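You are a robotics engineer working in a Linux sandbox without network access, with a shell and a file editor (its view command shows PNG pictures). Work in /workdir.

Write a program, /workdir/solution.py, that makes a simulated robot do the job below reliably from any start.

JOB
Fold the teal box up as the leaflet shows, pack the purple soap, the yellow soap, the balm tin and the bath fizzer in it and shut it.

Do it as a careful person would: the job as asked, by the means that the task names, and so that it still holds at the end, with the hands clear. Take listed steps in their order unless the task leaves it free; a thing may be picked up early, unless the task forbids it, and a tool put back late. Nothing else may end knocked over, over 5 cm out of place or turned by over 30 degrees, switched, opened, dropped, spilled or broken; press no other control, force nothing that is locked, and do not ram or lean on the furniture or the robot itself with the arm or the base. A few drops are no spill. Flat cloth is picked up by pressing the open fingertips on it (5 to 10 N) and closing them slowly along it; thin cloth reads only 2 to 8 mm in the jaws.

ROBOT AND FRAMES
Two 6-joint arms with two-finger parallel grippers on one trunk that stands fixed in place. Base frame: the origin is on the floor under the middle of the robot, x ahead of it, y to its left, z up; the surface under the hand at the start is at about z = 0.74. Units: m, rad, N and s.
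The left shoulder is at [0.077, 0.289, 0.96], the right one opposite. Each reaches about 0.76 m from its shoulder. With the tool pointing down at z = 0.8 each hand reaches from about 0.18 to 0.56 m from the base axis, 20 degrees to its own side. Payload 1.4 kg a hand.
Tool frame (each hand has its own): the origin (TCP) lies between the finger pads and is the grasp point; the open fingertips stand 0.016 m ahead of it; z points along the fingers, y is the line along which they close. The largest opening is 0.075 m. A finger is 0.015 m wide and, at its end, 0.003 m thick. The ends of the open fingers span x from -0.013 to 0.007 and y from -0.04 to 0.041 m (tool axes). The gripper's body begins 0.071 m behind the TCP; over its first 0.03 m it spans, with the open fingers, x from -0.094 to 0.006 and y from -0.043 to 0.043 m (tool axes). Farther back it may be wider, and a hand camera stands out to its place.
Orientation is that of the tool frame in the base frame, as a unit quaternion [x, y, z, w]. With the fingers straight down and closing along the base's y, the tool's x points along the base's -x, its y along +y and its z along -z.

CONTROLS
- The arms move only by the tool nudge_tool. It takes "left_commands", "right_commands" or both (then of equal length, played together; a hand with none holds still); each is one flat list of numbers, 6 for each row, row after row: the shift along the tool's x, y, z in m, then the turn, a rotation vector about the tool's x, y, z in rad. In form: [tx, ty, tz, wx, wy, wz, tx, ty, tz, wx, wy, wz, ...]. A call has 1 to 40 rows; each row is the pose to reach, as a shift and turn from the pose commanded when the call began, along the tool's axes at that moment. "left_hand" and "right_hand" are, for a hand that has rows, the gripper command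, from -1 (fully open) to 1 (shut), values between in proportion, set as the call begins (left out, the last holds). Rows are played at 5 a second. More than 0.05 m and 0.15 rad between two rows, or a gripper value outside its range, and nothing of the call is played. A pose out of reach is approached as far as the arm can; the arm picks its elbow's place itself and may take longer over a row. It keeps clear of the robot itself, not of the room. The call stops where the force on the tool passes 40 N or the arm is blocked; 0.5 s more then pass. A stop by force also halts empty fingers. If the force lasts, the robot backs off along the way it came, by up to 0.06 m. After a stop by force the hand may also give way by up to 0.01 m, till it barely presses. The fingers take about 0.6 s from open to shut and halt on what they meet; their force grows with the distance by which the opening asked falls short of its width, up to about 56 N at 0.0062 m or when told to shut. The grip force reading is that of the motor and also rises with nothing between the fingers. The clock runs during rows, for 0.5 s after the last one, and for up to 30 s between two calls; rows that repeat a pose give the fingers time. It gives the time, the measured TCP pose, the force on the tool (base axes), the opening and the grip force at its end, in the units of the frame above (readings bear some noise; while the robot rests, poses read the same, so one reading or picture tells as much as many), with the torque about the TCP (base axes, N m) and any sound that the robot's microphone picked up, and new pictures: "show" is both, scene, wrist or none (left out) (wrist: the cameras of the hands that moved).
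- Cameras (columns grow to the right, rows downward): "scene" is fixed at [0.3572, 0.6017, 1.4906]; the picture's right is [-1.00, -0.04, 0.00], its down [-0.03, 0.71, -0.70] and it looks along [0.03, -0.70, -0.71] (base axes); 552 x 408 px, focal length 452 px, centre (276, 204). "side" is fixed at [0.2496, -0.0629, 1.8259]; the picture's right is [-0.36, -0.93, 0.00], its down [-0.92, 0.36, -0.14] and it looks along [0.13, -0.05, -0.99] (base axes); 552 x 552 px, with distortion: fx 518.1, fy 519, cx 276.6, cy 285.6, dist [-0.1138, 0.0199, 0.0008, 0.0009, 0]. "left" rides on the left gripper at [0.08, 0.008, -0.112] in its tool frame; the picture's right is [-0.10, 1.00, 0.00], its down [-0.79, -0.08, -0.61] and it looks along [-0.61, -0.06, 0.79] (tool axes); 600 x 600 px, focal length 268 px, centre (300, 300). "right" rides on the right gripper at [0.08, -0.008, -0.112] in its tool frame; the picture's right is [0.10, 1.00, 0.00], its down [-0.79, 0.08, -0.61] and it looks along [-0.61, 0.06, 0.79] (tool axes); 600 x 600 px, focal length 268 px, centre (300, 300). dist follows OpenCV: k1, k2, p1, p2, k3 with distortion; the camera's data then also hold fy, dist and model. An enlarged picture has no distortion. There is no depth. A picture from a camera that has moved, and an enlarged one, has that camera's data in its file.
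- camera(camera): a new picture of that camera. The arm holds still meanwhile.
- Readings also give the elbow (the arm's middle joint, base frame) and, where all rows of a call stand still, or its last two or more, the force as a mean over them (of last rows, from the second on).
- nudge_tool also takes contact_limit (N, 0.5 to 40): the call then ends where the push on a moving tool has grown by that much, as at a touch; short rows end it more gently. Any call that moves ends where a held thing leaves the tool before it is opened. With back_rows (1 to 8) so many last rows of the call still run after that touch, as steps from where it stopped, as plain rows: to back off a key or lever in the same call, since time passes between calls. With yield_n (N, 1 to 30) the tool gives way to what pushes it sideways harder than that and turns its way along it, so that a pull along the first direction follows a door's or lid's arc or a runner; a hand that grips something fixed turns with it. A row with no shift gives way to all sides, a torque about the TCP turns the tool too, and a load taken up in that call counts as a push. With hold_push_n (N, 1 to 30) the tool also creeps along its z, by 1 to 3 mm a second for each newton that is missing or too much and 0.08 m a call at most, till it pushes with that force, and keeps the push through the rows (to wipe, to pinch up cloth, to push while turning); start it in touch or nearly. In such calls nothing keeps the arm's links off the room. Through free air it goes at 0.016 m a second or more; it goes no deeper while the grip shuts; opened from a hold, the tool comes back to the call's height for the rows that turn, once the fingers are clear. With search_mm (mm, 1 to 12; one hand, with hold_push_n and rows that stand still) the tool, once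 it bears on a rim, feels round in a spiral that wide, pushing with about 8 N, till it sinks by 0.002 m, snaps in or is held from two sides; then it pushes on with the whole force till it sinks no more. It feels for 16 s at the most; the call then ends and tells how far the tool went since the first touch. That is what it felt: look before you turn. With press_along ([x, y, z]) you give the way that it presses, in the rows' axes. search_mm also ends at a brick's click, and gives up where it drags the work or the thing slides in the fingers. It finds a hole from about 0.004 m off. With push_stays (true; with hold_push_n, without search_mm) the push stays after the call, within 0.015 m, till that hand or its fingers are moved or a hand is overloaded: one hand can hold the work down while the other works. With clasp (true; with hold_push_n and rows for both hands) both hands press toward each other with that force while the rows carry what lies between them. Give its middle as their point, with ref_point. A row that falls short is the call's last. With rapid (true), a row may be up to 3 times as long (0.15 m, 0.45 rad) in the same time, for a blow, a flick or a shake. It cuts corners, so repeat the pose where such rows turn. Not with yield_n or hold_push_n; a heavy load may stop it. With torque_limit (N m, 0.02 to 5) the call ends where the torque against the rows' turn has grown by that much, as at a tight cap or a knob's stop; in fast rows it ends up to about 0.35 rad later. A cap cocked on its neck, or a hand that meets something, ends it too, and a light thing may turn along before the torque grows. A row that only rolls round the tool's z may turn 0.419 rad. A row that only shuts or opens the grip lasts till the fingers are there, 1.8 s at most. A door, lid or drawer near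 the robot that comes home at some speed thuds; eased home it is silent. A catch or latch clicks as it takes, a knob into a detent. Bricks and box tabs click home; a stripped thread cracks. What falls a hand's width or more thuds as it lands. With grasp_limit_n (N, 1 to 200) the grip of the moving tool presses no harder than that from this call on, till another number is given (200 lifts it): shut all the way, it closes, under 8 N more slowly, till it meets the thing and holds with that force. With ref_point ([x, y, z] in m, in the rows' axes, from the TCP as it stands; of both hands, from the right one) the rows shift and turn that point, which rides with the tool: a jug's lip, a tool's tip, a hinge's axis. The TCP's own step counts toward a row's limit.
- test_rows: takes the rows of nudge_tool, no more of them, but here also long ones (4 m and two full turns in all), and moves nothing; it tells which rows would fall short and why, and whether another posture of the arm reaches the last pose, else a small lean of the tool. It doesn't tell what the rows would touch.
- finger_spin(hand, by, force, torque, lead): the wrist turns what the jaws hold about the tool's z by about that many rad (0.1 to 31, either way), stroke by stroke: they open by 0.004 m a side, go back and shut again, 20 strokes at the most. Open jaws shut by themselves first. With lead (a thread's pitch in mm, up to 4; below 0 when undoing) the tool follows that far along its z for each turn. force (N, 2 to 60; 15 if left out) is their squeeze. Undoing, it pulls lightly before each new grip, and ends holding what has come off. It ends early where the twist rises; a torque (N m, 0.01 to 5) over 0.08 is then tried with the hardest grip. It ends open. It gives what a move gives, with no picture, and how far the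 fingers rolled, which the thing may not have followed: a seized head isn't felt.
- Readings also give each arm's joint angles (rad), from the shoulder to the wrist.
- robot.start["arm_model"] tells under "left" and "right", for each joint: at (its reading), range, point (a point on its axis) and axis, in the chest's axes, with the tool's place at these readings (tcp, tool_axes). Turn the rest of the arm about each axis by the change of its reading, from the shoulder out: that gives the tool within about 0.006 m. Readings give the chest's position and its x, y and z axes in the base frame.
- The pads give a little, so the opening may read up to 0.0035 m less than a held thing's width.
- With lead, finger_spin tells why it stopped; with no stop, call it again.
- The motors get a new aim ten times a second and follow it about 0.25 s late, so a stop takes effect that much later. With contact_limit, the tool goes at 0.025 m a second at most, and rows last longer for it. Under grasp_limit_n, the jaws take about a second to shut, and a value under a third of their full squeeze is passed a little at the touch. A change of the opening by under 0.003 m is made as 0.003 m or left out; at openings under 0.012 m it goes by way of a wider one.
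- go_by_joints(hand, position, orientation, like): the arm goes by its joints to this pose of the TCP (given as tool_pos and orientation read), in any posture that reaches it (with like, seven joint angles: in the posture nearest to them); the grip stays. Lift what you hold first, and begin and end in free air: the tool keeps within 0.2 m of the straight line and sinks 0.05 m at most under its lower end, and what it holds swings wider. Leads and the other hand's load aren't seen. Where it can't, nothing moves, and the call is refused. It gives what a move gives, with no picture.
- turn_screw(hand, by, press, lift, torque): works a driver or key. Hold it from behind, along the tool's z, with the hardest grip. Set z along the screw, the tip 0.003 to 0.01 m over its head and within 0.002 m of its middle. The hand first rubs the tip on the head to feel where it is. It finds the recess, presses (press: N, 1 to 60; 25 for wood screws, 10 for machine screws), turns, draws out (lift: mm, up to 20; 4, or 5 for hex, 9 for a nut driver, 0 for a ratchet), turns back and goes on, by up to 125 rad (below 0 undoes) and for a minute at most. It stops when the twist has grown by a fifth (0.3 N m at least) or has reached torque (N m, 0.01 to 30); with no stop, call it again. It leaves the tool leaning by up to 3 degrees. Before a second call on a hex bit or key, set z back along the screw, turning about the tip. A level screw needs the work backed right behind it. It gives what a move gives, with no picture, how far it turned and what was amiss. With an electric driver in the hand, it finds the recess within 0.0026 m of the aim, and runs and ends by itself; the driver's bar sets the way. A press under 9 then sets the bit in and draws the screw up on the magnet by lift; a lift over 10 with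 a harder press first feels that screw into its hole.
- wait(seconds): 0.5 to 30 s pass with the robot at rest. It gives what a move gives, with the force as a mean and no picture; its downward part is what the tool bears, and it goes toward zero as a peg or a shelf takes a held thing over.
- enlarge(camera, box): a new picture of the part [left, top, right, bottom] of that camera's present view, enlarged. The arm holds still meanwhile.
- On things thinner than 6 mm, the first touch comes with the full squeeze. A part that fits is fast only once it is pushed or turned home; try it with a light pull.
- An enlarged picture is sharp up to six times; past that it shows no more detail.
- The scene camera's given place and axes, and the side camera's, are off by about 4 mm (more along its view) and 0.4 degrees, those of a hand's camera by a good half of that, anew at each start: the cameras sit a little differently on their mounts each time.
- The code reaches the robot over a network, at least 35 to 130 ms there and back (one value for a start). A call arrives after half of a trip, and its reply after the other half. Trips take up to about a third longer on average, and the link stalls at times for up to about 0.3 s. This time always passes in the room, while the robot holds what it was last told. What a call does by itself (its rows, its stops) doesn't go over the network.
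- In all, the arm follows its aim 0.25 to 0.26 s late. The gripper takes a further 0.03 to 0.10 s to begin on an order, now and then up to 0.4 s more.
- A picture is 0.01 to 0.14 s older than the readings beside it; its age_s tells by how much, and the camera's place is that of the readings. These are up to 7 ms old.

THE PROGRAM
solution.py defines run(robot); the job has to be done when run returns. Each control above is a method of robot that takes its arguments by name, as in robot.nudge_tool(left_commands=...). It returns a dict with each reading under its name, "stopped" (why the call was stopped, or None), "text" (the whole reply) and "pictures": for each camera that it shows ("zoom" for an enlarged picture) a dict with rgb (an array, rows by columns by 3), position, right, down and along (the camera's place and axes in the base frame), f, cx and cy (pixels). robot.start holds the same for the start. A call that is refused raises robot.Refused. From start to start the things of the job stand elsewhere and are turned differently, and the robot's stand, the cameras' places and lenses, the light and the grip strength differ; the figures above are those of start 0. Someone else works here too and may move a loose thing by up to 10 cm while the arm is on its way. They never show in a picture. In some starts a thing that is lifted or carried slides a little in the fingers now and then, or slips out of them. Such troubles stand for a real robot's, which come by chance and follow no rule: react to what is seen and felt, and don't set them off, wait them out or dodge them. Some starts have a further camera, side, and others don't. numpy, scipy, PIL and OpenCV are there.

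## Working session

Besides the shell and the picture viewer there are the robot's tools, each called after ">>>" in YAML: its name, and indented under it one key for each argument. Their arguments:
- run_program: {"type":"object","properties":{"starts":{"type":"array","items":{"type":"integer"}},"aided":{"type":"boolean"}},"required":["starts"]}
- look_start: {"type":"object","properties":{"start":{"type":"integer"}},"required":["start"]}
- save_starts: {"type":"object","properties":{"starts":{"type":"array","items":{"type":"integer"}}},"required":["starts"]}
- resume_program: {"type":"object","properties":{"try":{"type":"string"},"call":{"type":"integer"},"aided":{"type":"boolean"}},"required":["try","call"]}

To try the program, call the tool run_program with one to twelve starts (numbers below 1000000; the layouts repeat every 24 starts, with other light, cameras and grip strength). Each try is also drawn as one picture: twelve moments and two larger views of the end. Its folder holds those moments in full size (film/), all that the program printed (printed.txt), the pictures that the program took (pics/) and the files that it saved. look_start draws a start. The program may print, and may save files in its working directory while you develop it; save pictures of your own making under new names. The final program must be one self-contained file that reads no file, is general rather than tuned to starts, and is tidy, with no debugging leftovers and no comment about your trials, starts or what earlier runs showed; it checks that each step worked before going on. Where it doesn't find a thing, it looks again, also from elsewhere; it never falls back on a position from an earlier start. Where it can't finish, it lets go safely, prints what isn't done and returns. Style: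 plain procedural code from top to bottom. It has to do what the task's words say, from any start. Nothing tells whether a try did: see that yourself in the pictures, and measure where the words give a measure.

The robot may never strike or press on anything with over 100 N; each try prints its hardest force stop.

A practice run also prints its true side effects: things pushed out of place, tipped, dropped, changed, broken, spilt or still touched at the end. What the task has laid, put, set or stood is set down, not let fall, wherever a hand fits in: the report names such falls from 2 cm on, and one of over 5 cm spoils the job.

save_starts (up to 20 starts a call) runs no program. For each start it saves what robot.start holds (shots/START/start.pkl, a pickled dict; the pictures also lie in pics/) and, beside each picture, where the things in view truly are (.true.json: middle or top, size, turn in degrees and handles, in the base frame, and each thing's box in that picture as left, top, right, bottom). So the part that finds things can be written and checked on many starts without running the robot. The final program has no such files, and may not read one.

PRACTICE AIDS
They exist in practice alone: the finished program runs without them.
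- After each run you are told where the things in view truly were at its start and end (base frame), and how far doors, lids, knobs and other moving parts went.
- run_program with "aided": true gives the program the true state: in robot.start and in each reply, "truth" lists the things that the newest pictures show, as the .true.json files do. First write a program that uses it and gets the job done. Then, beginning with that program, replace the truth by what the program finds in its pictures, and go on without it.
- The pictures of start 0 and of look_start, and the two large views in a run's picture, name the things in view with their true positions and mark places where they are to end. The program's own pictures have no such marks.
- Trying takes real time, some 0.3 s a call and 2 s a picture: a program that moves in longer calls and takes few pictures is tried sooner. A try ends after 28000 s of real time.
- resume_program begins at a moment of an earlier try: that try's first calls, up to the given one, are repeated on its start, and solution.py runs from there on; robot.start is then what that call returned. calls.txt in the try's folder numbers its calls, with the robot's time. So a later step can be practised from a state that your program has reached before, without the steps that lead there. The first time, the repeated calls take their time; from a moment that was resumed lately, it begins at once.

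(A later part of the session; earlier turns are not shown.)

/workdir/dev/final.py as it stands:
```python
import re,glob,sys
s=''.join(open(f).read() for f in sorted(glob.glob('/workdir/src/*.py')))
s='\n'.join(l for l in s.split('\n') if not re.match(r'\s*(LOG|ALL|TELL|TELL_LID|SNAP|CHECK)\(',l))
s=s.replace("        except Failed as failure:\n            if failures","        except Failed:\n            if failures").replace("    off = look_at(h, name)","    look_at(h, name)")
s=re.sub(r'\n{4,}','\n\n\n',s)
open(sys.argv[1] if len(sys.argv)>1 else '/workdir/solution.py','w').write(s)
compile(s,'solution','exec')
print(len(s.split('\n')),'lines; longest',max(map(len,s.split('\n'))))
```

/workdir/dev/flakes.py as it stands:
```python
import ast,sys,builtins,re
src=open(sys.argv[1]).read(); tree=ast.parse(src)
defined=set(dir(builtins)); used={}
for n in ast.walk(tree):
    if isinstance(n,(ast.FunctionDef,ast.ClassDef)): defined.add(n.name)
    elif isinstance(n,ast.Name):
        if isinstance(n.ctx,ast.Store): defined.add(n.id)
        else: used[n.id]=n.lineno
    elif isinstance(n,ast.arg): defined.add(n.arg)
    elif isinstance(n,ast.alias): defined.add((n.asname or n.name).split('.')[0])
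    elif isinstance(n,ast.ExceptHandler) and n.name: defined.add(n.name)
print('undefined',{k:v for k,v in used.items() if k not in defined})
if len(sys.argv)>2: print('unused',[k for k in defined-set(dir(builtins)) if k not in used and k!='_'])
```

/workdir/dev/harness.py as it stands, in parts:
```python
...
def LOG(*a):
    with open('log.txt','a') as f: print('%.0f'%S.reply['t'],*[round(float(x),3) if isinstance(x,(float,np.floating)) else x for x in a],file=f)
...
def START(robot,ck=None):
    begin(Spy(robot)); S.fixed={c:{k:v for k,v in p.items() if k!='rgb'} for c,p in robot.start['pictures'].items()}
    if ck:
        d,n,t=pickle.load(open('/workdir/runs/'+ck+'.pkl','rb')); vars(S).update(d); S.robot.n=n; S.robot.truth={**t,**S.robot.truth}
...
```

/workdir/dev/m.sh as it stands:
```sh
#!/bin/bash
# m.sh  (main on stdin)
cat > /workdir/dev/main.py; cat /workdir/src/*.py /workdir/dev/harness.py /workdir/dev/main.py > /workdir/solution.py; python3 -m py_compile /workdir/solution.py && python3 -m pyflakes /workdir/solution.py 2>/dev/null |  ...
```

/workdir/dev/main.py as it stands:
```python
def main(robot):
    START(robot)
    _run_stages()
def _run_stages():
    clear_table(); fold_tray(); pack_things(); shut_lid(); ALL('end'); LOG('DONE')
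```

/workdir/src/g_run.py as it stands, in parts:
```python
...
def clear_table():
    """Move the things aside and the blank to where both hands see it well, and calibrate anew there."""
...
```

```bash
cd /workdir && cat src/e_carry.py src/g_run.py
```

```text
# ---------------------------------------------------------------- moving the things

PAD = np.array([-0.003, 0.0, 0.009])  # the middle of a grip on a thing, in the tool frame
PARKING = {'left': [(0.33, 0.44), (0.425, 0.44), (0.51, 0.40)], 'right': [(0.33, -0.36), (0.33, -0.46), (0.41, -0.41)]}
SLOTS = {'left': [(0.031, 0.042), (0.031, -0.034)], 'right': [(-0.02, 0.042), (-0.02, -0.034)]}


def find_thing(name):
    """Look for a thing from above both sides of the table, and from elsewhere if it isn't there."""
    for R, place in ((DOWN, (0.38, 0.30, 0.97)), (Ry(-30) @ DOWN, (0.49, 0.18, 0.95)),
                     (Rz(-60) @ DOWN, (0.32, 0.42, 0.94)), (Rz(-90) @ DOWN, (0.36, 0.15, 0.94)),
                     (Rz(40) @ Ry(-20) @ DOWN, (0.46, 0.36, 0.95)), (DOWN, (0.42, 0.12, 0.93)),
                     (DOWN, (0.30, 0.14, 0.95))):
        seen = spot_things(views_from(R, place))
        S.things.update(seen)
        if name in seen:
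            return
    raise Failed(f'the {name} was not found')


def grasp(place, camera, lean, height=0.0):
    """The fingers round a thing at this place, with the camera toward `camera` degrees."""
    R = Rz(camera - 180) @ DOWN @ Ry(lean)
    return pose(R, [place[0], place[1], TABLE + 0.014 + height] - R @ PAD)


def rated_grasps(h, name, place, lean, turns):
    """The grasps at a place that are within the arm's range, as (cost, camera), the camera at these turns from its yaw."""
    others = np.array([p[:2] for n, p in S.things.items() if n != name] + [(0, 0)])
    rated = []
    for camera in np.degrees(place[2]) + np.array(turns):
        M = grasp(place, camera, lean)
        margin = min(reach_margin(h, M), reach_margin(h, shifted(M, [0, 0, 0.08])))
        ahead = apply(M, [CAMERA, BODY])[:, 0]
        room = np.linalg.norm(apply(M, [[0, 0.043, 0], [0, -0.043, 0]])[:, None, :2] - others, axis=2).min()
        tight = max(0, 0.18 - ahead.min()) + max(0, 0.05 - room) + (h == 'right') * max(0, ahead.max() - 0.48) / 4
        if margin > 1:
            rated.append((abs(ik(h, M)[5]) + max(0, 12 - margin) + 400 * tight, camera))
    return rated


def plan_carry(name, goals, packing):
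    """The handiest way to take a thing to one of these goals (hand, place), if it can be, unlike those tried before."""
    start, thing, plans = S.things[name], THINGS[name], []
    grips = [(thing.width, (0, 180) if thing.length else range(0, 360, 15))]
    if thing.length and not packing:
        grips.append((thing.length, (90, 270)))
    for (h, goal), lean in product(goals, (0, -15, -30) if packing else (0, -15, 15, -30, 30, -42)):
        ends = rated_grasps(h, name, goal, lean, range(0, 360, 180 if packing else 30))
        for (width, turns), (toll, last) in product(grips, sorted(ends)[:1]):
            for cost, camera in rated_grasps(h, name, start, lean, turns):
                R = grasp(start, camera, lean)[:3, :3]
                cost += sum(5 for earlier in S.tried if np.linalg.norm(rotvec(earlier.T @ R)) < 0.2)
                plans.append(SimpleNamespace(cost=cost + toll + 0.1 * abs(lean) + 8 * (width > thing.width), hand=h,
                                             goal=goal, lean=lean, width=width, first=camera, last=last, yaw=start[2]))
    for plan in sorted(plans, key=lambda p: p.cost)[:60]:
        path = [grasp(start, plan.first, plan.lean, z) for z in (0.07, 0)] + [grasp(plan.goal, plan.last, plan.lean, z) for z in (0, 0.08)]
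        if reachable(plan.hand, [shifted(M, [-0.01, 0, 0]) for M in path]):
            S.tried.append(path[0][:3, :3])
            return plan


def look_at(h, name):
    """Measure a thing from where the hand hovers, or else search for it. Tells how far it is from where it was."""
    place = S.things[name]
    seen = spot_things(take_views([h]))
    S.things.update(seen)
    if name not in seen:
        LOG('!!UNSEEN', name)
        rise([h], 0.1)
        find_thing(name)
        return np.inf
    return np.linalg.norm(seen[name][:2] - place[:2])


def lay_flat(h, M):
    """Grip a soap that stands on its edge at this pose, and tip it onto its face."""
    move({h: M}, step=0.02)
    move({}, {h: SHUT}, linger=3, grasp_limit_n=15)
    tipped = max((M @ pose(Rx(angle), PAD - Rx(angle) @ PAD) for angle in (45, -45)), key=lambda T: reach_margin(h, T))
    move({h: tipped}, step=0.02)
    move({}, {h: 0.045}, linger=2, grasp_limit_n=200)
    move({h: shifted(tipped, -0.06 * tipped[:3, 2])}, step=0.015)


def pick_up(name, plan):
    """Look at the thing from close by and grip it. Gives the direction of the camera."""
    h, camera = plan.hand, plan.first
    for height, slack in ((0.07, 0.015), (0.042, 0.008)):
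        move({h: grasp(S.things[name], camera, plan.lean, height)}, {h: OPEN}, by_joints=True, linger=1)
        shift = look_at(h, name)
        turned = (np.degrees(S.things[name][2] - plan.yaw) + 90) % 180 - 90 if THINGS[name].length else 0
        if shift > slack or abs(turned) > 15:
            raise Failed(f'the {name} is not where it was seen')
        camera = plan.first + turned
    if S.on_edge[name]:
        lay_flat(h, grasp(S.things[name], camera, plan.lean, 0.018))
        raise Failed(f'the {name} stood on its edge')
    move({h: grasp(S.things[name], camera, plan.lean, 0.026)}, step=0.02)
    settle({h: grasp(S.things[name], camera, plan.lean, 0.026)}, (OPEN - plan.width) / 6)
    move({h: grasp(S.things[name], camera, plan.lean)}, step=0.02, linger=1)
    LOG('round', name, apply(where(h), PAD), felt(h).round(1))
    if apply(where(h), PAD)[2] > TABLE + 0.021:
        raise Failed(f'the fingers did not come down round the {name}')
    move({}, {h: SHUT}, linger=3, grasp_limit_n=15)
    LOG('gripped', name, S.things[name], vars(plan), jaws(h))
    if abs(jaws(h) - plan.width) > 0.006:
        raise Failed(f'the {name} is not between the fingers')
    return camera


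def carry(name, plan, gate=None):
    """Carry a thing low over the table and set it down at its goal.

    A gate is the way into the box: a point outside it, a point inside it and the height between them."""
    first = pick_up(name, plan)
    h, goal, lean, last = plan.hand, plan.goal, plan.lean, plan.last
    start, steps = S.things[name], np.linspace(0, 1, 9)
    places = start[:2] + steps[:, None] * ((gate[0] if gate else goal)[:2] - start[:2])
    change = ik(h, grasp(goal, last, lean)) - ik(h, grasp(start, first, lean))
    last += 360 * round((first - last + SIGN[h] * np.degrees(change[5] - change[0])) / 360)  # the way that the wrist can turn
    crowded = any(np.linalg.norm(places - p[:2], axis=1).min() < 0.08 for n, p in S.things.items() if n != name)
    path = [grasp(p, first + t * (last - first), lean, 0.034 if crowded else 0.014) for p, t in zip(places, steps)]
    if gate:
        path += [grasp(p, last, lean, gate[2]) for p in (gate[0], gate[0], gate[1], goal)]
    move({h: path}, step=0.025)
    move({h: grasp(goal, last, lean, 0.002 if gate else -0.001)}, step=0.012, linger=1)
    LOG('down', name, jaws(h), apply(where(h), PAD), felt(h).round(1))
    if gate and apply(where(h), PAD)[2] > TABLE + 0.027:  # something is in the way, so set it down outside
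        goal = gate[0]
        move({h: path[:-4:-1] + [grasp(goal, last, lean, z) for z in (0.012, 0.002)]}, step=0.02, linger=1)
    move({}, {h: plan.width + 0.011}, linger=1, grasp_limit_n=200)
    move({h: grasp(goal, last, lean, 0.08)}, step=0.025)
    S.things[name], S.tried = goal, []
    move({}, {h: OPEN}, linger=1)
    off = look_at(h, name)
    LOG('lies', name, off)


def room_at(place, name):
    """How far a place is from the other things."""
    return min([np.linalg.norm(p[:2] - place[:2]) for n, p in S.things.items() if n != name] + [1])


def parked(name):
    return min(np.linalg.norm(S.things[name][:2] - place) for h in HANDS for place in PARKING[h]) < 0.03


def park(name):
    """Move a thing to the side, out of the way of the box."""
    if name not in S.things:
        find_thing(name)
    if parked(name):
        return
    move({h: aside(h) for h in HANDS}, {h: OPEN for h in HANDS}, by_joints=True)
    goals = [(h, np.array([*max(PARKING[h], key=lambda p: min(0.088, room_at(p, name))), 0.0])) for h in HANDS]
    plan = plan_carry(name, [(h, goal) for h, goal in goals if room_at(goal, name) > 0.06 and SIGN[h] * S.things[name][1] > -0.08], False)
    if not plan:
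        del S.things[name]
        raise Failed(f'the {name} is out of reach')
    carry(name, plan)
    go_home()
    if not parked(name):
        raise Failed(f'the {name} could not be moved aside')


def pack(name):
    """Put a thing in a free quarter of the box: over the front wall from the right, between the ears from the left."""
    if S.failures:
        find_thing(name)
        find_box()
        if packed(name):
            return
    h = 'left' if S.things[name][1] > S.place[1] else 'right'
    finger_room = np.clip(S.things[name][1] + 0.175 - TURNED_PLACE[1], 0, 0.08) if h == 'right' else 0
    place_box(TURNED_PLACE + [0, finger_room, 0], 0.025)
    B = box_frame()
    x, y = max(SLOTS[h] + SLOTS[OTHER[h]], key=lambda p: min(0.045, room_at(apply(B, [*p, 0]), name)))
    goal = np.array([*apply(B, [x, y, 0])[:2], S.place[2] + np.pi / 2])
    if np.linalg.norm(S.things[name][:2] - S.place[:2]) < 0.14:
        gate = S.things[name], goal, 0.058
    elif h == 'right':
        gate = apply(B, [-0.15, y, 0]), goal, 0.058
    else:
        gate = apply(B, [0.15, 0, 0]), apply(B, [x, 0, 0]), 0.036
    move({OTHER[h]: aside(OTHER[h])}, by_joints=True)
    plan = plan_carry(name, [(h, goal)], True)
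    if plan:
        carry(name, plan, gate)
        find_box()
    else:
        park(name)
    if not packed(name):
        raise Failed(f'the {name} is not in the box')


# ---------------------------------------------------------------- the job

def clear_table():
    """Move the things aside and the blank to where both hands see it well, and calibrate anew there."""
    persist(find_blank, 0)
    for name in sorted(THINGS, key=lambda n: -abs(S.things.get(n, [0, 1])[1])):
        persist(park, name, tries=8)
    CHECK('cleared')
    persist(place_box, FLAT_PLACE, 0.02)
    persist(find_blank, 0.06)
    CHECK('placed')


def fold_tray():
    for step in (crease_side, fold_side, fold_ears):
        for h in HANDS:
            persist(step, h, tries=6)
        CHECK(step.__name__)
    for step in (crease_front, crease_top, lock_front):
        persist(step)
        CHECK(step.__name__)


def pack_things():
    for name in THINGS:
        persist(pack, name, tries=8)
    S.things = {}
    CHECK('packed')


def shut_lid():
    for step in (lift_edge, crease_back, fold_back):
        persist(step, tries=6)
    CHECK('back')
    for side in HANDS:
        persist(fold_wing, side)
    CHECK('wings')
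    persist(fold_tuck)
    CHECK('flaps')
    persist(shut_box)


def run(robot):
    begin(robot)
    stages = {'making room': clear_table, 'folding the box up': fold_tray, 'packing the things': pack_things,
              'shutting the box': shut_lid}
    for done, stage in enumerate(stages.values()):
        try:
            stage()
        except Failed as failure:
            back_off()
            print(f'Stopped because {failure}. Not done: {", ".join(list(stages)[done:])}.')
            return
    print('The box is folded, packed and shut.')
```

```bash
cd /workdir && sed -i 's/(0, -15, 15, -30, 30, -42))/(0, -15, 15, -30, 30, -42, -48))/' src/e_carry.py && cat dev/harness.py && ls runs | tail -15 && grep -n "" runs/175_start181/calls.txt | sed -n 60,130p | cut -c1-160
```

```text
import pickle, os, traceback, re
USUAL='.*joints allow.*|stops so far.*'
np.set_printoptions(precision=4, suppress=True, linewidth=200)
def LOG(*a):
    with open('log.txt','a') as f: print('%.0f'%S.reply['t'],*[round(float(x),3) if isinstance(x,(float,np.floating)) else x for x in a],file=f)
class Spy:
    def __init__(s,r,n=0): s.r=r; s.n=n; s.start=r.start; s.Refused=r.Refused; s.truth={}; s.take(r.start)
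    def take(s,r):
        if 'truth' in r: s.fresh={('tuck' if 'flap' in t['name'] else t['name'].replace('teal box ','').replace('teal ','').replace('lid wing','wing')):t for t in r['truth']}; s.truth.update(s.fresh)
    def __getattr__(s,k):
        def f(**kw):
            r=getattr(s.r,k)(**kw); s.n+=1; s.take(r)
            if k in('nudge_tool','wait'):
                if r['stopped'] or 'out of reach' in r['text']:
                    LOG('!!STOP',s.n,r['stopped'],[l[-110:] for l in r['text'].split('\n') if 'reach' in l]); S.stops=getattr(S,'stops',0)+1
                    if S.stops>getattr(S,'max_stops',8): raise RuntimeError('stops')
                for l in r['text'].split('\n'):
                    if l.strip() and not re.match(r'(t|(left|right)_[a-z_ ]+|chest \w+):',l) and not re.fullmatch(USUAL,l.strip()): LOG('!!',s.n,l[:260])
            return r
        return f
def TRUE(cam,*names):
    if not S.robot.truth: return None
    S.robot.camera(camera=cam); f=S.robot.fresh
    return ' '.join('%s=%s'%(''.join(w[0] for w in n.split()) if ' ' in n else n,f[n].get('now',f[n].get('centre')) if n in f else '?') for n in names)
def ALL(tag=''):
    if not S.robot.truth: return
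    t={}
    for c in ('left','right','scene'): S.robot.camera(camera=c); t.update(S.robot.fresh)
    LOG(tag,' '.join('%s=%s'%(''.join(w[0] for w in n.split()) if ' ' in n else n,v['now']) for n,v in sorted(t.items()) if 'now' in v and abs(v['now'])>0.5),[t['box'][k] for k in('centre','yaw','tilt')] if 'box' in t else '')
def SNAP(tag,cams=('scene',),half=90,at=(0,0,0.04)):
    for c in cams:
        if c in HANDS: im=S.robot.camera(camera=c)['pictures'][c]['rgb']
        else:
            p=S.robot.start['pictures'].get(c) or S.fixed.get(c)
            if p is None: continue
            d=apply(box_frame(),at)-p['position']; z=d@p['along']; u,v=p['cx']+p['f']*(d@p['right'])/z,p['cy']+p['f']*(d@p['down'])/z
            im=S.robot.enlarge(camera=c,box=[int(max(0,u-half)),int(max(0,v-half*.74)),int(min(552,u+half)),int(min(408 if c=='scene' else 552,v+half*.74))])['pictures']['zoom']['rgb']
        S.snaps=getattr(S,'snaps',0)+1
        cv2.imwrite('snap%02d_%s_%s.png'%(S.snaps,tag,c[:2]),im[...,::-1])
def CHECK(name):
    pickle.dump(({k:v for k,v in vars(S).items() if k not in('robot','reply','snaps')},S.robot.n,S.robot.truth),open('ck_'+name+'.pkl','wb')); LOG('== checkpoint',name,'call',S.robot.n)
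def START(robot,ck=None):
    begin(Spy(robot)); S.fixed={c:{k:v for k,v in p.items() if k!='rgb'} for c,p in robot.start['pictures'].items()}
    if ck:
        d,n,t=pickle.load(open('/workdir/runs/'+ck+'.pkl','rb')); vars(S).update(d); S.robot.n=n; S.robot.truth={**t,**S.robot.truth}
_run = run
def run(robot):
    try: main(robot)
    except Exception: LOG(traceback.format_exc()[-900:])
def ZOOM(h,tag,point,half=30):
    p=S.robot.camera(camera=h)['pictures'][h]; d=apply(reading(h),point)-p['position']; z=d@p['along']; u,v=p['cx']+p['f']*(d@p['right'])/z,p['cy']+p['f']*(d@p['down'])/z
    im=S.robot.enlarge(camera=h,box=[int(u-half),int(v-half),int(u+half),int(v+half)])['pictures']['zoom']['rgb']
    S.snaps=getattr(S,'snaps',0)+1; cv2.imwrite('snap%02d_%s.png'%(S.snaps,tag),im[...,::-1])
_play = play_rows
def play_rows(rows, gap, options):
    for h, r in rows.items():
        q = np.array(r); over = np.maximum(JOINT_LOW - q, q - JOINT_HIGH).max(0)
        if over.max() > -0.02: LOG('!!LIMIT', h, 'joint', int(over.argmax()) + 1, round(float(np.degrees(over.max())), 1), 'call', S.robot.n + 1, traceback.extract_stack()[-3].name)
    _play(rows, gap, options)
_locate = locate
def locate(views, hinges=()):
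    import copy
    before = copy.deepcopy({k: v for k, v in vars(S).items() if k not in ('robot', 'reply')})
    raw = copy.deepcopy(views)
    ok = _locate(views, hinges)
    a = agreement(views) if ok else 0
    if not ok or a < 0.975 or sum(v.matches for v in views) < 80:
        LOG('!!LOOK', ok, a, [v.matches for v in views], 'call', S.robot.n)
        if not ok: pickle.dump((before, raw, hinges), open('look%d.pkl' % S.robot.n, 'wb'))
    return ok

FRONT = ('front wall', 'wall top', 'inner wall')
LID = ('back wall', 'lid', 'tuck', 'left wing', 'right wing')
def TELL(tag):
    LOG(tag, jaws('right'), TRUE('right', *FRONT, 'left side', 'right side', 'left front ear', 'right front ear'), in_hinge('right', hinge('front'), -jaws('right') / 2 - 0.002), felt('right').round(1))
def TELL_LID(tag):
    LOG(tag, TRUE('left', 'back wall', 'lid', 'tuck'), in_hinge('right', hinge('front'), 0.017), felt('right').round(1))
def AUTO(robot):
    import glob
    r=robot.start; best=[]
    for f in glob.glob('/workdir/runs/*/log.txt'):
        if int(f.split('/')[-2][:3])<91: continue
        for l in open(f):
            w=l.split()
            if '== checkpoint' in l and abs(float(w[0])-r['t'])<2:
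                ck=f.split('/')[-2]+'/ck_'+w[3]; d=pickle.load(open('/workdir/runs/'+ck+'.pkl','rb'))[0]
                best.append((np.linalg.norm(d['at']-np.r_[r['left_tool_pos'],r['right_tool_pos']]) if 'at' in d else 1e-3+sum(np.linalg.norm(d['command'][h][:3,3]-r[h+'_tool_pos']) for h in HANDS),ck))
    START(robot,min(best)[1]); LOG('## from',sorted(best)[:3])
_CHECK=CHECK
def CHECK(name):
    S.at=np.r_[S.reply['left_tool_pos'],S.reply['right_tool_pos']]; _CHECK(name)
_spot_things = spot_things
def DUMP(views, tag=''):
    if not S.robot.truth: return
    for v in views:
        S.dumps = getattr(S, 'dumps', 0) + 1
        pickle.dump(dict(rgb=np.float16(v.rgb), C=camera_pose(v), f=v.f, centre=v.centre, hand=v.hand, tag=tag, balance=S.balance,
                         truth={n: S.robot.truth[n] for n in list(THINGS) + ['box'] if n in S.robot.truth}), open('view%03d.pkl' % S.dumps, 'wb'))
def spot_things(views, *a):
    DUMP(views)
    return _spot_things(views, *a)

_views_from = views_from
def views_from(*a):
    v = _views_from(*a)
    for h in HANDS:
        d = np.linalg.inv(aimed(h)) @ where(h); e = 1000*np.linalg.norm(d[:3,3]), np.degrees(np.linalg.norm(rotvec(d[:3,:3])))
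        if e[0] > 5: LOG('!!DRIFT', h, round(e[0],1), round(e[1],1))
    return v
173_start189
173_start190
174_start189
175_start179
175_start181
175_start184
175_start185
175_start190
175_start191
175_start192
175_start193
175_start194
175_start195
175_start196
175_start197
60:60 76.1 s camera
61:61 77.1 s nudge_tool
62:62 77.2 s camera
63:63 78.2 s nudge_tool
64:64 79.4 s nudge_tool
65:65 83.0 s nudge_tool
66:66 87.0 s nudge_tool
67:67 88.2 s nudge_tool
68:68 89.4 s nudge_tool
69:69 90.8 s nudge_tool
70:70 92.1 s nudge_tool
71:71 92.2 s camera
72:72 94.8 s nudge_tool
73:73 96.2 s nudge_tool
74:74 96.4 s test_rows
75:75 99.6 s nudge_tool
76:76 99.7 s camera
77:77 100.5 s nudge_tool
78:78 101.7 s nudge_tool
79:79 102.5 s nudge_tool
80:80 105.8 s nudge_tool
81:81 106.6 s go_by_joints
82:82 107.4 s go_by_joints
83:83 108.9 s nudge_tool
84:84 109.7 s nudge_tool
85:85 111.0 s nudge_tool
86:86 111.8 s nudge_tool
87:87 113.2 s nudge_tool
88:88 114.0 s go_by_joints
89:89 114.8 s go_by_joints
90:90 116.8 s nudge_tool
91:91 116.9 s camera
92:92 117.0 s camera
93:93 118.3 s nudge_tool
94:94 119.3 s nudge_tool
95:95 120.5 s nudge_tool
96:96 121.3 s nudge_tool
97:97 122.8 s nudge_tool
98:98 123.6 s go_by_joints
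99:99 124.4 s go_by_joints
100:100 126.7 s nudge_tool
101:101 126.8 s camera
102:102 126.9 s camera
103:103 128.2 s nudge_tool
104:104 129.1 s nudge_tool
105:105 130.3 s nudge_tool
106:106 131.1 s nudge_tool
107:107 132.5 s nudge_tool
108:108 133.3 s go_by_joints
109:109 134.1 s go_by_joints
110:110 136.1 s nudge_tool
111:111 136.2 s camera
112:112 136.4 s camera
113:113 137.6 s nudge_tool
114:114 138.5 s nudge_tool
115:115 139.7 s nudge_tool
116:116 140.5 s nudge_tool
117:117 141.9 s nudge_tool
118:118 142.7 s go_by_joints
119:119 143.6 s go_by_joints
120:120 145.6 s nudge_tool
121:121 145.7 s camera
122:122 145.8 s camera
123:123 147.2 s nudge_tool
124:124 148.0 s nudge_tool
125:125 149.2 s nudge_tool
126:126 150.0 s nudge_tool
127:127 151.4 s nudge_tool
128:128 152.3 s go_by_joints
129:129 153.1 s go_by_joints
130:130 155.1 s nudge_tool
```

```bash
cd /workdir && cut -c1-260 runs/175_start181/printed.txt | head -80
```

```text
(no output)
```

```bash
cd /workdir && cut -c1-260 runs/175_start181/log.txt | head -60; dev/m.sh <<'EOF'
def main(robot):
    START(robot); clear_table(); LOG('DONE')
EOF
```

```text
23 calibrated [ 0.4371 -0.0898  0.0432] 1.0 170.5
34 round bath fizzer [ 0.3751 -0.4064  0.7521] [-0.1  0.1  1.1]
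37 gripped bath fizzer [ 0.3752 -0.4059  3.0901] {'cost': np.float64(0.23418930789160292), 'hand': 'right', 'goal': array([ 0.33, -0.36,  0.  ]), 'lean': 0, 'width': 0.046, 'first': np.float64(164.82935704698792), 'last': np.float64(180.0), 'yaw': np.float64(2
41 down bath fizzer 0.045 [ 0.3295 -0.3578  0.7512] [-0.  -0.3  1.5]
45 lies bath fizzer 0.002
56 round yellow soap [ 0.4362 -0.3168  0.7524] [ 0.1 -0.5  0.6]
60 gripped yellow soap [ 0.4374 -0.3189  1.5603] {'cost': np.float64(1.430378663770418), 'hand': 'right', 'goal': array([ 0.33, -0.46,  0.  ]), 'lean': 0, 'width': 0.042, 'first': np.float64(88.92354706768872), 'last': np.float64(150.0), 'yaw': np.float64(1.55
66 down yellow soap 0.042 [ 0.3267 -0.4596  0.7523] [0.  0.1 0.8]
69 lies yellow soap 0.003
79 round purple soap [0.4358 0.1648 0.7529] [-0.1 -0.3  0.4]
83 gripped purple soap [0.4369 0.164  2.687 ] {'cost': np.float64(0.139664967741694), 'hand': 'left', 'goal': array([0.33, 0.44, 0.  ]), 'lean': 0, 'width': 0.042, 'first': np.float64(154.22739580599392), 'last': np.float64(210.0), 'yaw': np.float64(2.69177585
88 down purple soap 0.042 [0.3264 0.4426 0.7514] [ 0.3 -0.9  1.4]
92 lies purple soap 0.004
100 !!FAILED park ['balm tin'] the balm tin is not where it was seen
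109 !!FAILED park ['balm tin'] the balm tin is out of reach
118 !!FAILED park ['balm tin'] the balm tin is out of reach
128 !!FAILED park ['balm tin'] the balm tin is out of reach
138 !!FAILED park ['balm tin'] the balm tin is out of reach
147 !!FAILED park ['balm tin'] the balm tin is out of reach
157 !!FAILED park ['balm tin'] the balm tin is out of reach
166 !!FAILED park ['balm tin'] the balm tin is out of reach
166 Traceback (most recent call last):
  File "solution.py", line 1877, in run
    try: main(robot)
         ~~~~^^^^^^^
  File "solution.py", line 1941, in main
    _run_stages()
    ~~~~~~~~~~~^^
  File "solution.py", line 1943, in _run_stages
    clear_table(); fold_tray(); pack_things(); shut_lid(); ALL('end'); LOG('DONE')
    ~~~~~~~~~~~^^
  File "solution.py", line 1780, in clear_table
    persist(park, name, tries=8)
    ~~~~~~~^^^^^^^^^^^^^^^^^^^^^
  File "solution.py", line 766, in persist
    return step(*args)
  File "solution.py", line 1454, in park
    raise Failed(f'the {name} is out of reach')
<run_path>.Failed: the balm tin is out of reach
```

>>> resume_program:
  try: "175_start181"
  call: 89
  aided: true

```text
start 181: the program ran to its end; ended at 218 s after 91 calls; force stops 0; side effects: none; picture: runs/176_start181/film.png
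truly, at the start (base frame, m): teal box middle [0.436, -0.09, 0.741], turned -87.0 degrees; purple soap middle [0.436, 0.165, 0.751], turned -26.0 degrees; teal box inside top [0.438, -0.09, 0.743], turned -87.0 degrees; yellow soap middle [0.437, -0.319, 0.751], turned 88.0 degrees; balm tin middle [0.674, 0.156, 0.75], turned 65.0 degrees; bath fizzer middle [0.377, -0.403, 0.752], turned -91.0 degrees; teal box right front ear middle [0.341, -0.208, 0.741], turned to -0.0 degrees (shut 90.0, open 0.0); teal box inner wall middle [0.288, -0.097, 0.741], turned to 0.0 degrees (shut 90.0, open 0.0); teal box wall top middle [0.313, -0.096, 0.741], turned to -0.0 degrees (shut 90.0, open 0.0); teal box front wall middle [0.338, -0.095, 0.741], turned to -0.0 degrees (shut 90.0, open 0.0); teal box right side middle [0.441, -0.204, 0.741], turned to 0.0 degrees (shut 90.0, open 0.0); teal box left front ear middle [0.33, 0.018, 0.741], turned to -0.0 degrees (shut 90.0, open 0.0); teal box left side middle [0.431, 0.023, 0.741], turned to 0.0 degrees (shut 90.0, open 0.0); teal box right back ear middle [0.539, -0.199, 0.741], turned to 0.0 degrees (shut 90.0, open 0.0); teal box back wall middle [0.534, -0.086, 0.741], turned to -0.0 degrees (shut 90.0, open 0.0); teal box left back ear middle [0.528, 0.027, 0.741], turned to 0.0 degrees (shut 90.0, open 0.0)
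truly, at the end (base frame, m): teal box middle [0.383, 0.078, 0.742], turned -92.0 degrees; purple soap middle [0.33, 0.442, 0.751], turned 30.0 degrees; teal box inside top [0.385, 0.078, 0.743], turned -92.0 degrees; yellow soap middle [0.333, -0.459, 0.751], turned 150.0 degrees; balm tin middle [0.425, 0.438, 0.75], turned 99.0 degrees; bath fizzer middle [0.333, -0.356, 0.752], turned -75.0 degrees; teal box left front ear middle [0.288, 0.195, 0.742], turned to 0.0 degrees (shut 90.0, open 0.0); teal box right front ear middle [0.279, -0.031, 0.742], turned to 0.0 degrees (shut 90.0, open 0.0); teal box left side middle [0.388, 0.191, 0.742], turned to -0.0 degrees (shut 90.0, open 0.0); teal box right side middle [0.379, -0.035, 0.741], turned to 0.0 degrees (shut 90.0, open 0.0); teal box front wall middle [0.285, 0.082, 0.742], turned to 0.0 degrees (shut 90.0, open 0.0); teal box wall top middle [0.26, 0.083, 0.742], turned to 0.0 degrees (shut 90.0, open 0.0); teal box inner wall middle [0.236, 0.084, 0.742], turned to -0.0 degrees (shut 90.0, open 0.0); teal box right back ear middle [0.476, -0.039, 0.742], turned to 0.1 degrees (shut 90.0, open 0.0); teal box left back ear middle [0.485, 0.187, 0.742], turned to 0.1 degrees (shut 90.0, open 0.0); teal box back wall middle [0.482, 0.074, 0.742], turned to -0.0 degrees (shut 90.0, open 0.0)
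truly, parts that move: teal box right front ear turns from 90 (shut) to 0 (open) degrees: -0 at the start, -0 to -0 on the way, 0 at the end; teal box inner wall turns from 90 (shut) to 0 (open) degrees: 0 at the start, 0 to 0 on the way, -0 at the end; teal box wall top turns from 90 (shut) to 0 (open) degrees: -0 at the start, -0 to -0 on the way, 0 at the end; teal box front wall turns from 90 (shut) to 0 (open) degrees: -0 at the start, -0 to -0 on the way, 0 at the end; teal box right side turns from 90 (shut) to 0 (open) degrees: 0 at the start, 0 to 0 on the way, 0 at the end; teal box left front ear turns from 90 (shut) to 0 (open) degrees: -0 at the start, -0 to -0 on the way, 0 at the end; teal box left side turns from 90 (shut) to 0 (open) degrees: 0 at the start, 0 to 0 on the way, -0 at the end; teal box right back ear turns from 90 (shut) to 0 (open) degrees: 0 at the start, 0 to 0.1 on the way, 0.1 at the end
```

```bash
cd /workdir && cut -c1-260 runs/176_start181/log.txt | head -30; python3 dev/final.py && python3 dev/flakes.py solution.py; sed -n 1,300p solution.py
```

```text
136 calibrated [ 0.4368 -0.0896  0.0431] 1.0 166.0
148 round balm tin [0.7304 0.2131 0.7578] [ 0.8  0.  -1.3]
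151 gripped balm tin [0.7317 0.2147 2.84  ] {'cost': np.float64(5.011801545459084), 'hand': 'left', 'goal': array([0.425, 0.44 , 0.   ]), 'lean': -48, 'width': 0.043, 'first': np.float64(177.92874681921458), 'last': np.float64(210.0), 'yaw': np.float64(2.84364
157 down balm tin 0.042 [0.4228 0.4393 0.7519] [-0.3  0.1 -0.4]
161 lies balm tin 0.003
164 == checkpoint cleared call 40
165 found [ 0.4375 -0.089   0.043 ] {}
165 slide [ 0.4375 -0.089   0.043 ] [0.38  0.078 0.   ] 0.02 20
181 found [ 0.3929  0.0216 -0.1474] {}
181 slide [ 0.3929  0.0216 -0.1474] [0.38  0.078 0.   ] 0.02 20
196 found [ 0.3856  0.0794 -0.0431] {}
218 calibrated [ 0.3849  0.0795 -0.0429] 1.0 161.5
218 == checkpoint placed call 91
218 DONE
1764 lines; longest 146
undefined {}
"""Fold the teal mailer box as its leaflet shows, pack the four things in it and shut it."""
from itertools import product
from types import SimpleNamespace

import cv2
import numpy as np
from scipy.spatial.transform import Rotation

S = SimpleNamespace()  # what is known of the robot, the box and the things to pack
HANDS = ('left', 'right')
SIGN = {'left': 1, 'right': -1}
OTHER = {'left': 'right', 'right': 'left'}
TABLE = 0.74


class Failed(Exception):
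    """A step could not be done."""


# ---------------------------------------------------------------- poses

def pose(R, p):
    M = np.eye(4)
    M[:3, :3], M[:3, 3] = R, p
    return M


def turn(v):
    return Rotation.from_rotvec(v).as_matrix()


def rotvec(R):
    return Rotation.from_matrix(R).as_rotvec()


def Rx(deg):
    return turn([np.radians(deg), 0, 0])


def Ry(deg):
    return turn([0, np.radians(deg), 0])


def Rz(deg):
    return turn([0, 0, np.radians(deg)])


def apply(M, p):
    return np.asarray(p, float) @ M[:3, :3].T + M[:3, 3]


def between(A, B, t):
    R = A[:3, :3] @ turn(t * rotvec(A[:3, :3].T @ B[:3, :3]))
    return pose(R, A[:3, 3] + t * (B[:3, 3] - A[:3, 3]))


def shifted(M, d):
    return pose(M[:3, :3], M[:3, 3] + d)


def cos_sin(deg):
    return np.cos(np.radians(deg)), np.sin(np.radians(deg))


def polar(radius, deg):
    return radius * np.array(cos_sin(deg))


DOWN = np.diag([-1.0, 1.0, -1.0])
TIP = np.array([0.0, 0.0, 0.016])  # between the fingertips, in the tool frame


# ---------------------------------------------------------------- arms

UPPER, FORE, BEND, WRIST = 0.264, 0.25224, 0.24017, 0.074
FLANGE = np.array([0.044, 0.0, 0.1663])
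JOINT_LOW = np.array([-2.57, -1.52, BEND + 0.15, -1.52, 0.05, -2.045])
JOINT_HIGH = np.array([3.0, 2.04, 3.04, 1.52, 3.09, 2.045])
STIFFNESS = np.array([75.0, 75.0, 75.0, 11.0, 11.0, 10.0])  # N m / rad
DRAG = np.radians([0.33, 0.70, 0.62, 0.45, 0.38, 0.52])  # how far friction leaves a joint behind its aim
PLAY = np.radians([0.18, 0.05, 0.0, 0.08, 0.08, 0.09])  # how far a link stays behind its motor


def fk(h, q):
    s = SIGN[h]
    A = turn([0, 0, -s * q[0]])
    angles = np.array([q[1], q[1] + q[2] - BEND, q[1] + q[2] + q[3]])
    links = np.array([UPPER, FORE, WRIST])
    R = A @ turn([0, angles[2], 0]) @ turn([-s * (q[4] - np.pi / 2), 0, 0]) @ turn([0, 0, -s * q[5]])
    return pose(R, A @ [0.02 + links @ np.sin(angles), 0, links @ np.cos(angles)] + [0.06, 0.3 * s, 0.96] + R @ FLANGE)


def ik(h, M):
    s = SIGN[h]
    p = apply(M, -FLANGE) - [0.06, 0.3 * s, 0.96]
    yaw = np.arctan2(p[1], p[0])
    R = turn([0, 0, -yaw]) @ M[:3, :3]
    pitch = np.arctan2(R[0, 2], R[2, 2]) % (2 * np.pi)
    lean = np.arcsin(np.clip(R[1, 2], -1, 1))
    u, w = np.hypot(p[0], p[1]) - 0.02 - WRIST * np.sin(pitch), p[2] - WRIST * np.cos(pitch)
    elbow = np.arccos(np.clip((u * u + w * w - UPPER ** 2 - FORE ** 2) / (2 * UPPER * FORE), -1, 1))
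    shoulder = np.arctan2(u, w) - np.arctan2(FORE * np.sin(elbow), UPPER + FORE * np.cos(elbow))
    x = (turn([0, pitch, 0]) @ turn([-lean, 0, 0])).T @ R[:, 0]
    return np.array([-s * yaw, shoulder, elbow + BEND, pitch - shoulder - elbow - BEND,
                     np.pi / 2 + s * lean, -s * np.arctan2(x[1], x[0])])


def reach_margin(h, M):
    """Degrees left to the nearest joint limit or to the stretched arm."""
    q = ik(h, M)
    return np.degrees(min((q - JOINT_LOW).min(), (JOINT_HIGH - q).min()))


def jacobian(h, q, point):
    here = apply(fk(h, q), point)
    return np.array([(apply(fk(h, q + d), point) - here) / 1e-5 for d in 1e-5 * np.eye(6)]).T


def reading(h):
    return pose(Rotation.from_quat(S.reply[h + '_orientation']).as_matrix(), S.reply[h + '_tool_pos'])


def link_joints(h):
    return ik(h, reading(h)) - PLAY * S.way[h]


# The joints' errors turn the hand, but hardly move the TCP while the arm stands straight ahead.
AHEAD = {h: jacobian(h, ik(h, pose(DOWN, [0.35, 0.3 * s, 0.9])), [0, 0, 0]) for h, s in SIGN.items()}


def base_shift(h, calibration):
    return calibration[6:9] - AHEAD[h] @ calibration[:6]


def true_pose(h, q, calibration):
    return shifted(fk(h, q + calibration[:6]), base_shift(h, calibration))


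def where(h):
    return true_pose(h, link_joints(h), S.calibration[h])


def joints_for(h, M):
    return ik(h, shifted(M, -base_shift(h, S.calibration[h]))) - S.calibration[h][:6]


def aimed(h):
    return true_pose(h, S.aim[h], S.calibration[h])


def pressing(h, M, force, point=TIP):
    """The pose to aim at so that the soft arm, held up at M, presses with this force."""
    q = ik(h, M)
    return fk(h, q + jacobian(h, q, point).T @ np.clip(force, -S.hardest, S.hardest) / STIFFNESS)


def felt(h, point=TIP):
    """The force that the hand exerts, from how far the joints are from their aim."""
    q = link_joints(h)
    weight = 1 / np.array([0.5, 1, 1, 0.12, 0.12, 0.1])
    torque = STIFFNESS * (S.aim[h] - q)
    return np.linalg.lstsq(jacobian(h, q, point).T * weight[:, None], torque * weight, rcond=None)[0]


def take_stock(h):
    """Take the arm's commanded pose to be the measured one."""
    S.command[h] = reading(h)
    S.aim[h] = ik(h, S.command[h])
    S.way[h] = np.zeros(6)


def begin(robot):
    S.robot, S.reply = robot, robot.start
    S.clicks, S.failures, S.hardest = 0, 0, 27
    S.things, S.on_edge, S.tried = {}, {}, []
    S.command, S.aim, S.way = {}, {}, {}
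    S.calibration = {h: np.zeros(15) for h in HANDS}
    for h in HANDS:
        take_stock(h)


def order(control, **arguments):
    """Call one of the robot's controls, keep its readings and count the clicks that it heard."""
    try:
        S.reply = control(**arguments)
    except S.robot.Refused as refusal:
        raise Failed(f'a move was refused: {refusal}') from None
    S.clicks += S.reply['text'].count('click')


def row_count(A, B, step):
    d = np.linalg.inv(A) @ B
    return max(1, int(np.ceil(max(np.linalg.norm(d[:3, 3]), 0.33 * np.linalg.norm(rotvec(d[:3, :3]))) / step - 1e-6)))


def as_rows(h, poses):
    steps = [np.linalg.inv(S.command[h]) @ M for M in poses]
    return {h + '_commands': [float(x) for M in steps for x in (*M[:3, 3], *rotvec(M[:3, :3]))]}


def reachable(h, path):
    """Ask the robot whether a hand can go through these poses by its joints."""
    q = [S.aim[h]] + [joints_for(h, M) for M in path]
    poses = [fk(h, row) for a, b in zip(q, q[1:]) for row in np.linspace(a, b, 5)[1:]]
    return 'fall short' not in S.robot.test_rows(**as_rows(h, poses))['text']


def play_rows(rows, gap, options):
    """Play rows of joint angles, leading each joint by its friction."""
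    commands = [{h: S.command[h] for h in rows}]
    for row in zip(*rows.values()):
        last, goal = commands[-1], {}
        for h, q in zip(rows, row):
            S.way[h] = np.clip(S.way[h] + np.clip(3 * (q - S.aim[h]) / DRAG, -1, 1), -1, 1)
            S.aim[h] = q
            goal[h] = fk(h, np.clip(q + S.way[h] * (DRAG + PLAY), JOINT_LOW, JOINT_HIGH))
        count = max(row_count(last[h], goal[h], 0.047) for h in rows)
        commands += [{h: between(last[h], goal[h], (i + 1) / count) for h in rows} for i in range(count)]
    for first in range(1, len(commands), 40):
        call = {h + '_hand': float(np.clip(1 - 2 * gap[h] / 0.075, -1, 1)) for h in gap}
        for h in rows:
            call.update(as_rows(h, [row[h] for row in commands[first:first + 40]]))
        order(S.robot.nudge_tool, **call, **options)
        S.command.update(commands[first:first + 40][-1])
        if S.reply['stopped'] or 'out of reach' in S.reply['text']:
            for h in HANDS if S.reply['stopped'] else rows:  # a stop resets the resting hand's command too
                take_stock(h)
            if 'force' in str(S.reply['stopped']):
                S.hardest = 22
            raise Failed('a move was cut short')


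def move(paths, gap=None, step=0.033, by_joints=False, linger=0, **options):
    """Take the hands through their poses together, at `step` metres a row; `gap` sets the jaws."""
    gap = gap or {}
    paths = {h: p if isinstance(p, list) else [p] for h, p in paths.items()}
    paths.update({h: [aimed(h)] for h in gap if h not in paths})
    rows = {h: [] for h in paths}
    last = {h: aimed(h) for h in paths}
    for i in range(max(len(p) for p in paths.values())):
        goal = {h: p[min(i, len(p) - 1)] for h, p in paths.items()}
        count = max(row_count(last[h], goal[h], step) for h in paths)
        for h in paths:
            a, b = joints_for(h, last[h]), joints_for(h, goal[h])
            for t in np.arange(1, count + 1) / count:
                rows[h].append(a + t * (b - a) if by_joints else joints_for(h, between(last[h], goal[h], t)))
        last = goal
    play_rows({h: r + r[-1:] * linger for h, r in rows.items()}, gap, options)


def settle(goals, within=0.0015):
    """Bring hands that are in free air right to their poses."""
    for _ in range(2):
        off = [h for h, M in goals.items() if np.linalg.norm(apply(where(h), TIP) - apply(M, TIP)) > within]
        if not off:
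            return
        rows = {}
        for h in off:
            error = joints_for(h, goals[h]) - link_joints(h)
            rows[h] = [S.aim[h] + np.where(error * S.way[h] > 0, error, 0.5 * error)] * 2
        play_rows(rows, {}, {})


def push_along(h, path, most, step=0.012):
    """Take a hand through its poses one by one, each time leading it by the resistance that it feels."""
    for M in path:
        force = felt(h)
        move({h: pressing(h, M, force * min(1, most / (np.linalg.norm(force) + 1e-6)))}, step=step)


def relax(*hands):
    """Stop pushing: aim at where the hands are."""
    move({h: where(h) for h in hands}, step=0.012)


def regain(h):
    """After a move was cut short, give the hand a commanded pose that is known again."""
    M = fk(h, S.aim[h])
    order(S.robot.go_by_joints, hand=h, position=M[:3, 3].tolist(),
          orientation=Rotation.from_matrix(M[:3, :3]).as_quat().tolist())
    S.command[h], S.way[h] = M, np.zeros(6)


def pause(seconds):
    order(S.robot.wait, seconds=seconds)


def jaws(h):
    return S.reply[h + '_grip_width']


# ---------------------------------------------------------------- the box as a model
# Box frame: origin in the middle of the base, on the card's middle plane; x toward the lid, y to the left.

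HALF = 0.00135  # half the card's thickness


def mirrored(points):
    return points + [(x, -y) for x, y in points[::-1]]
```

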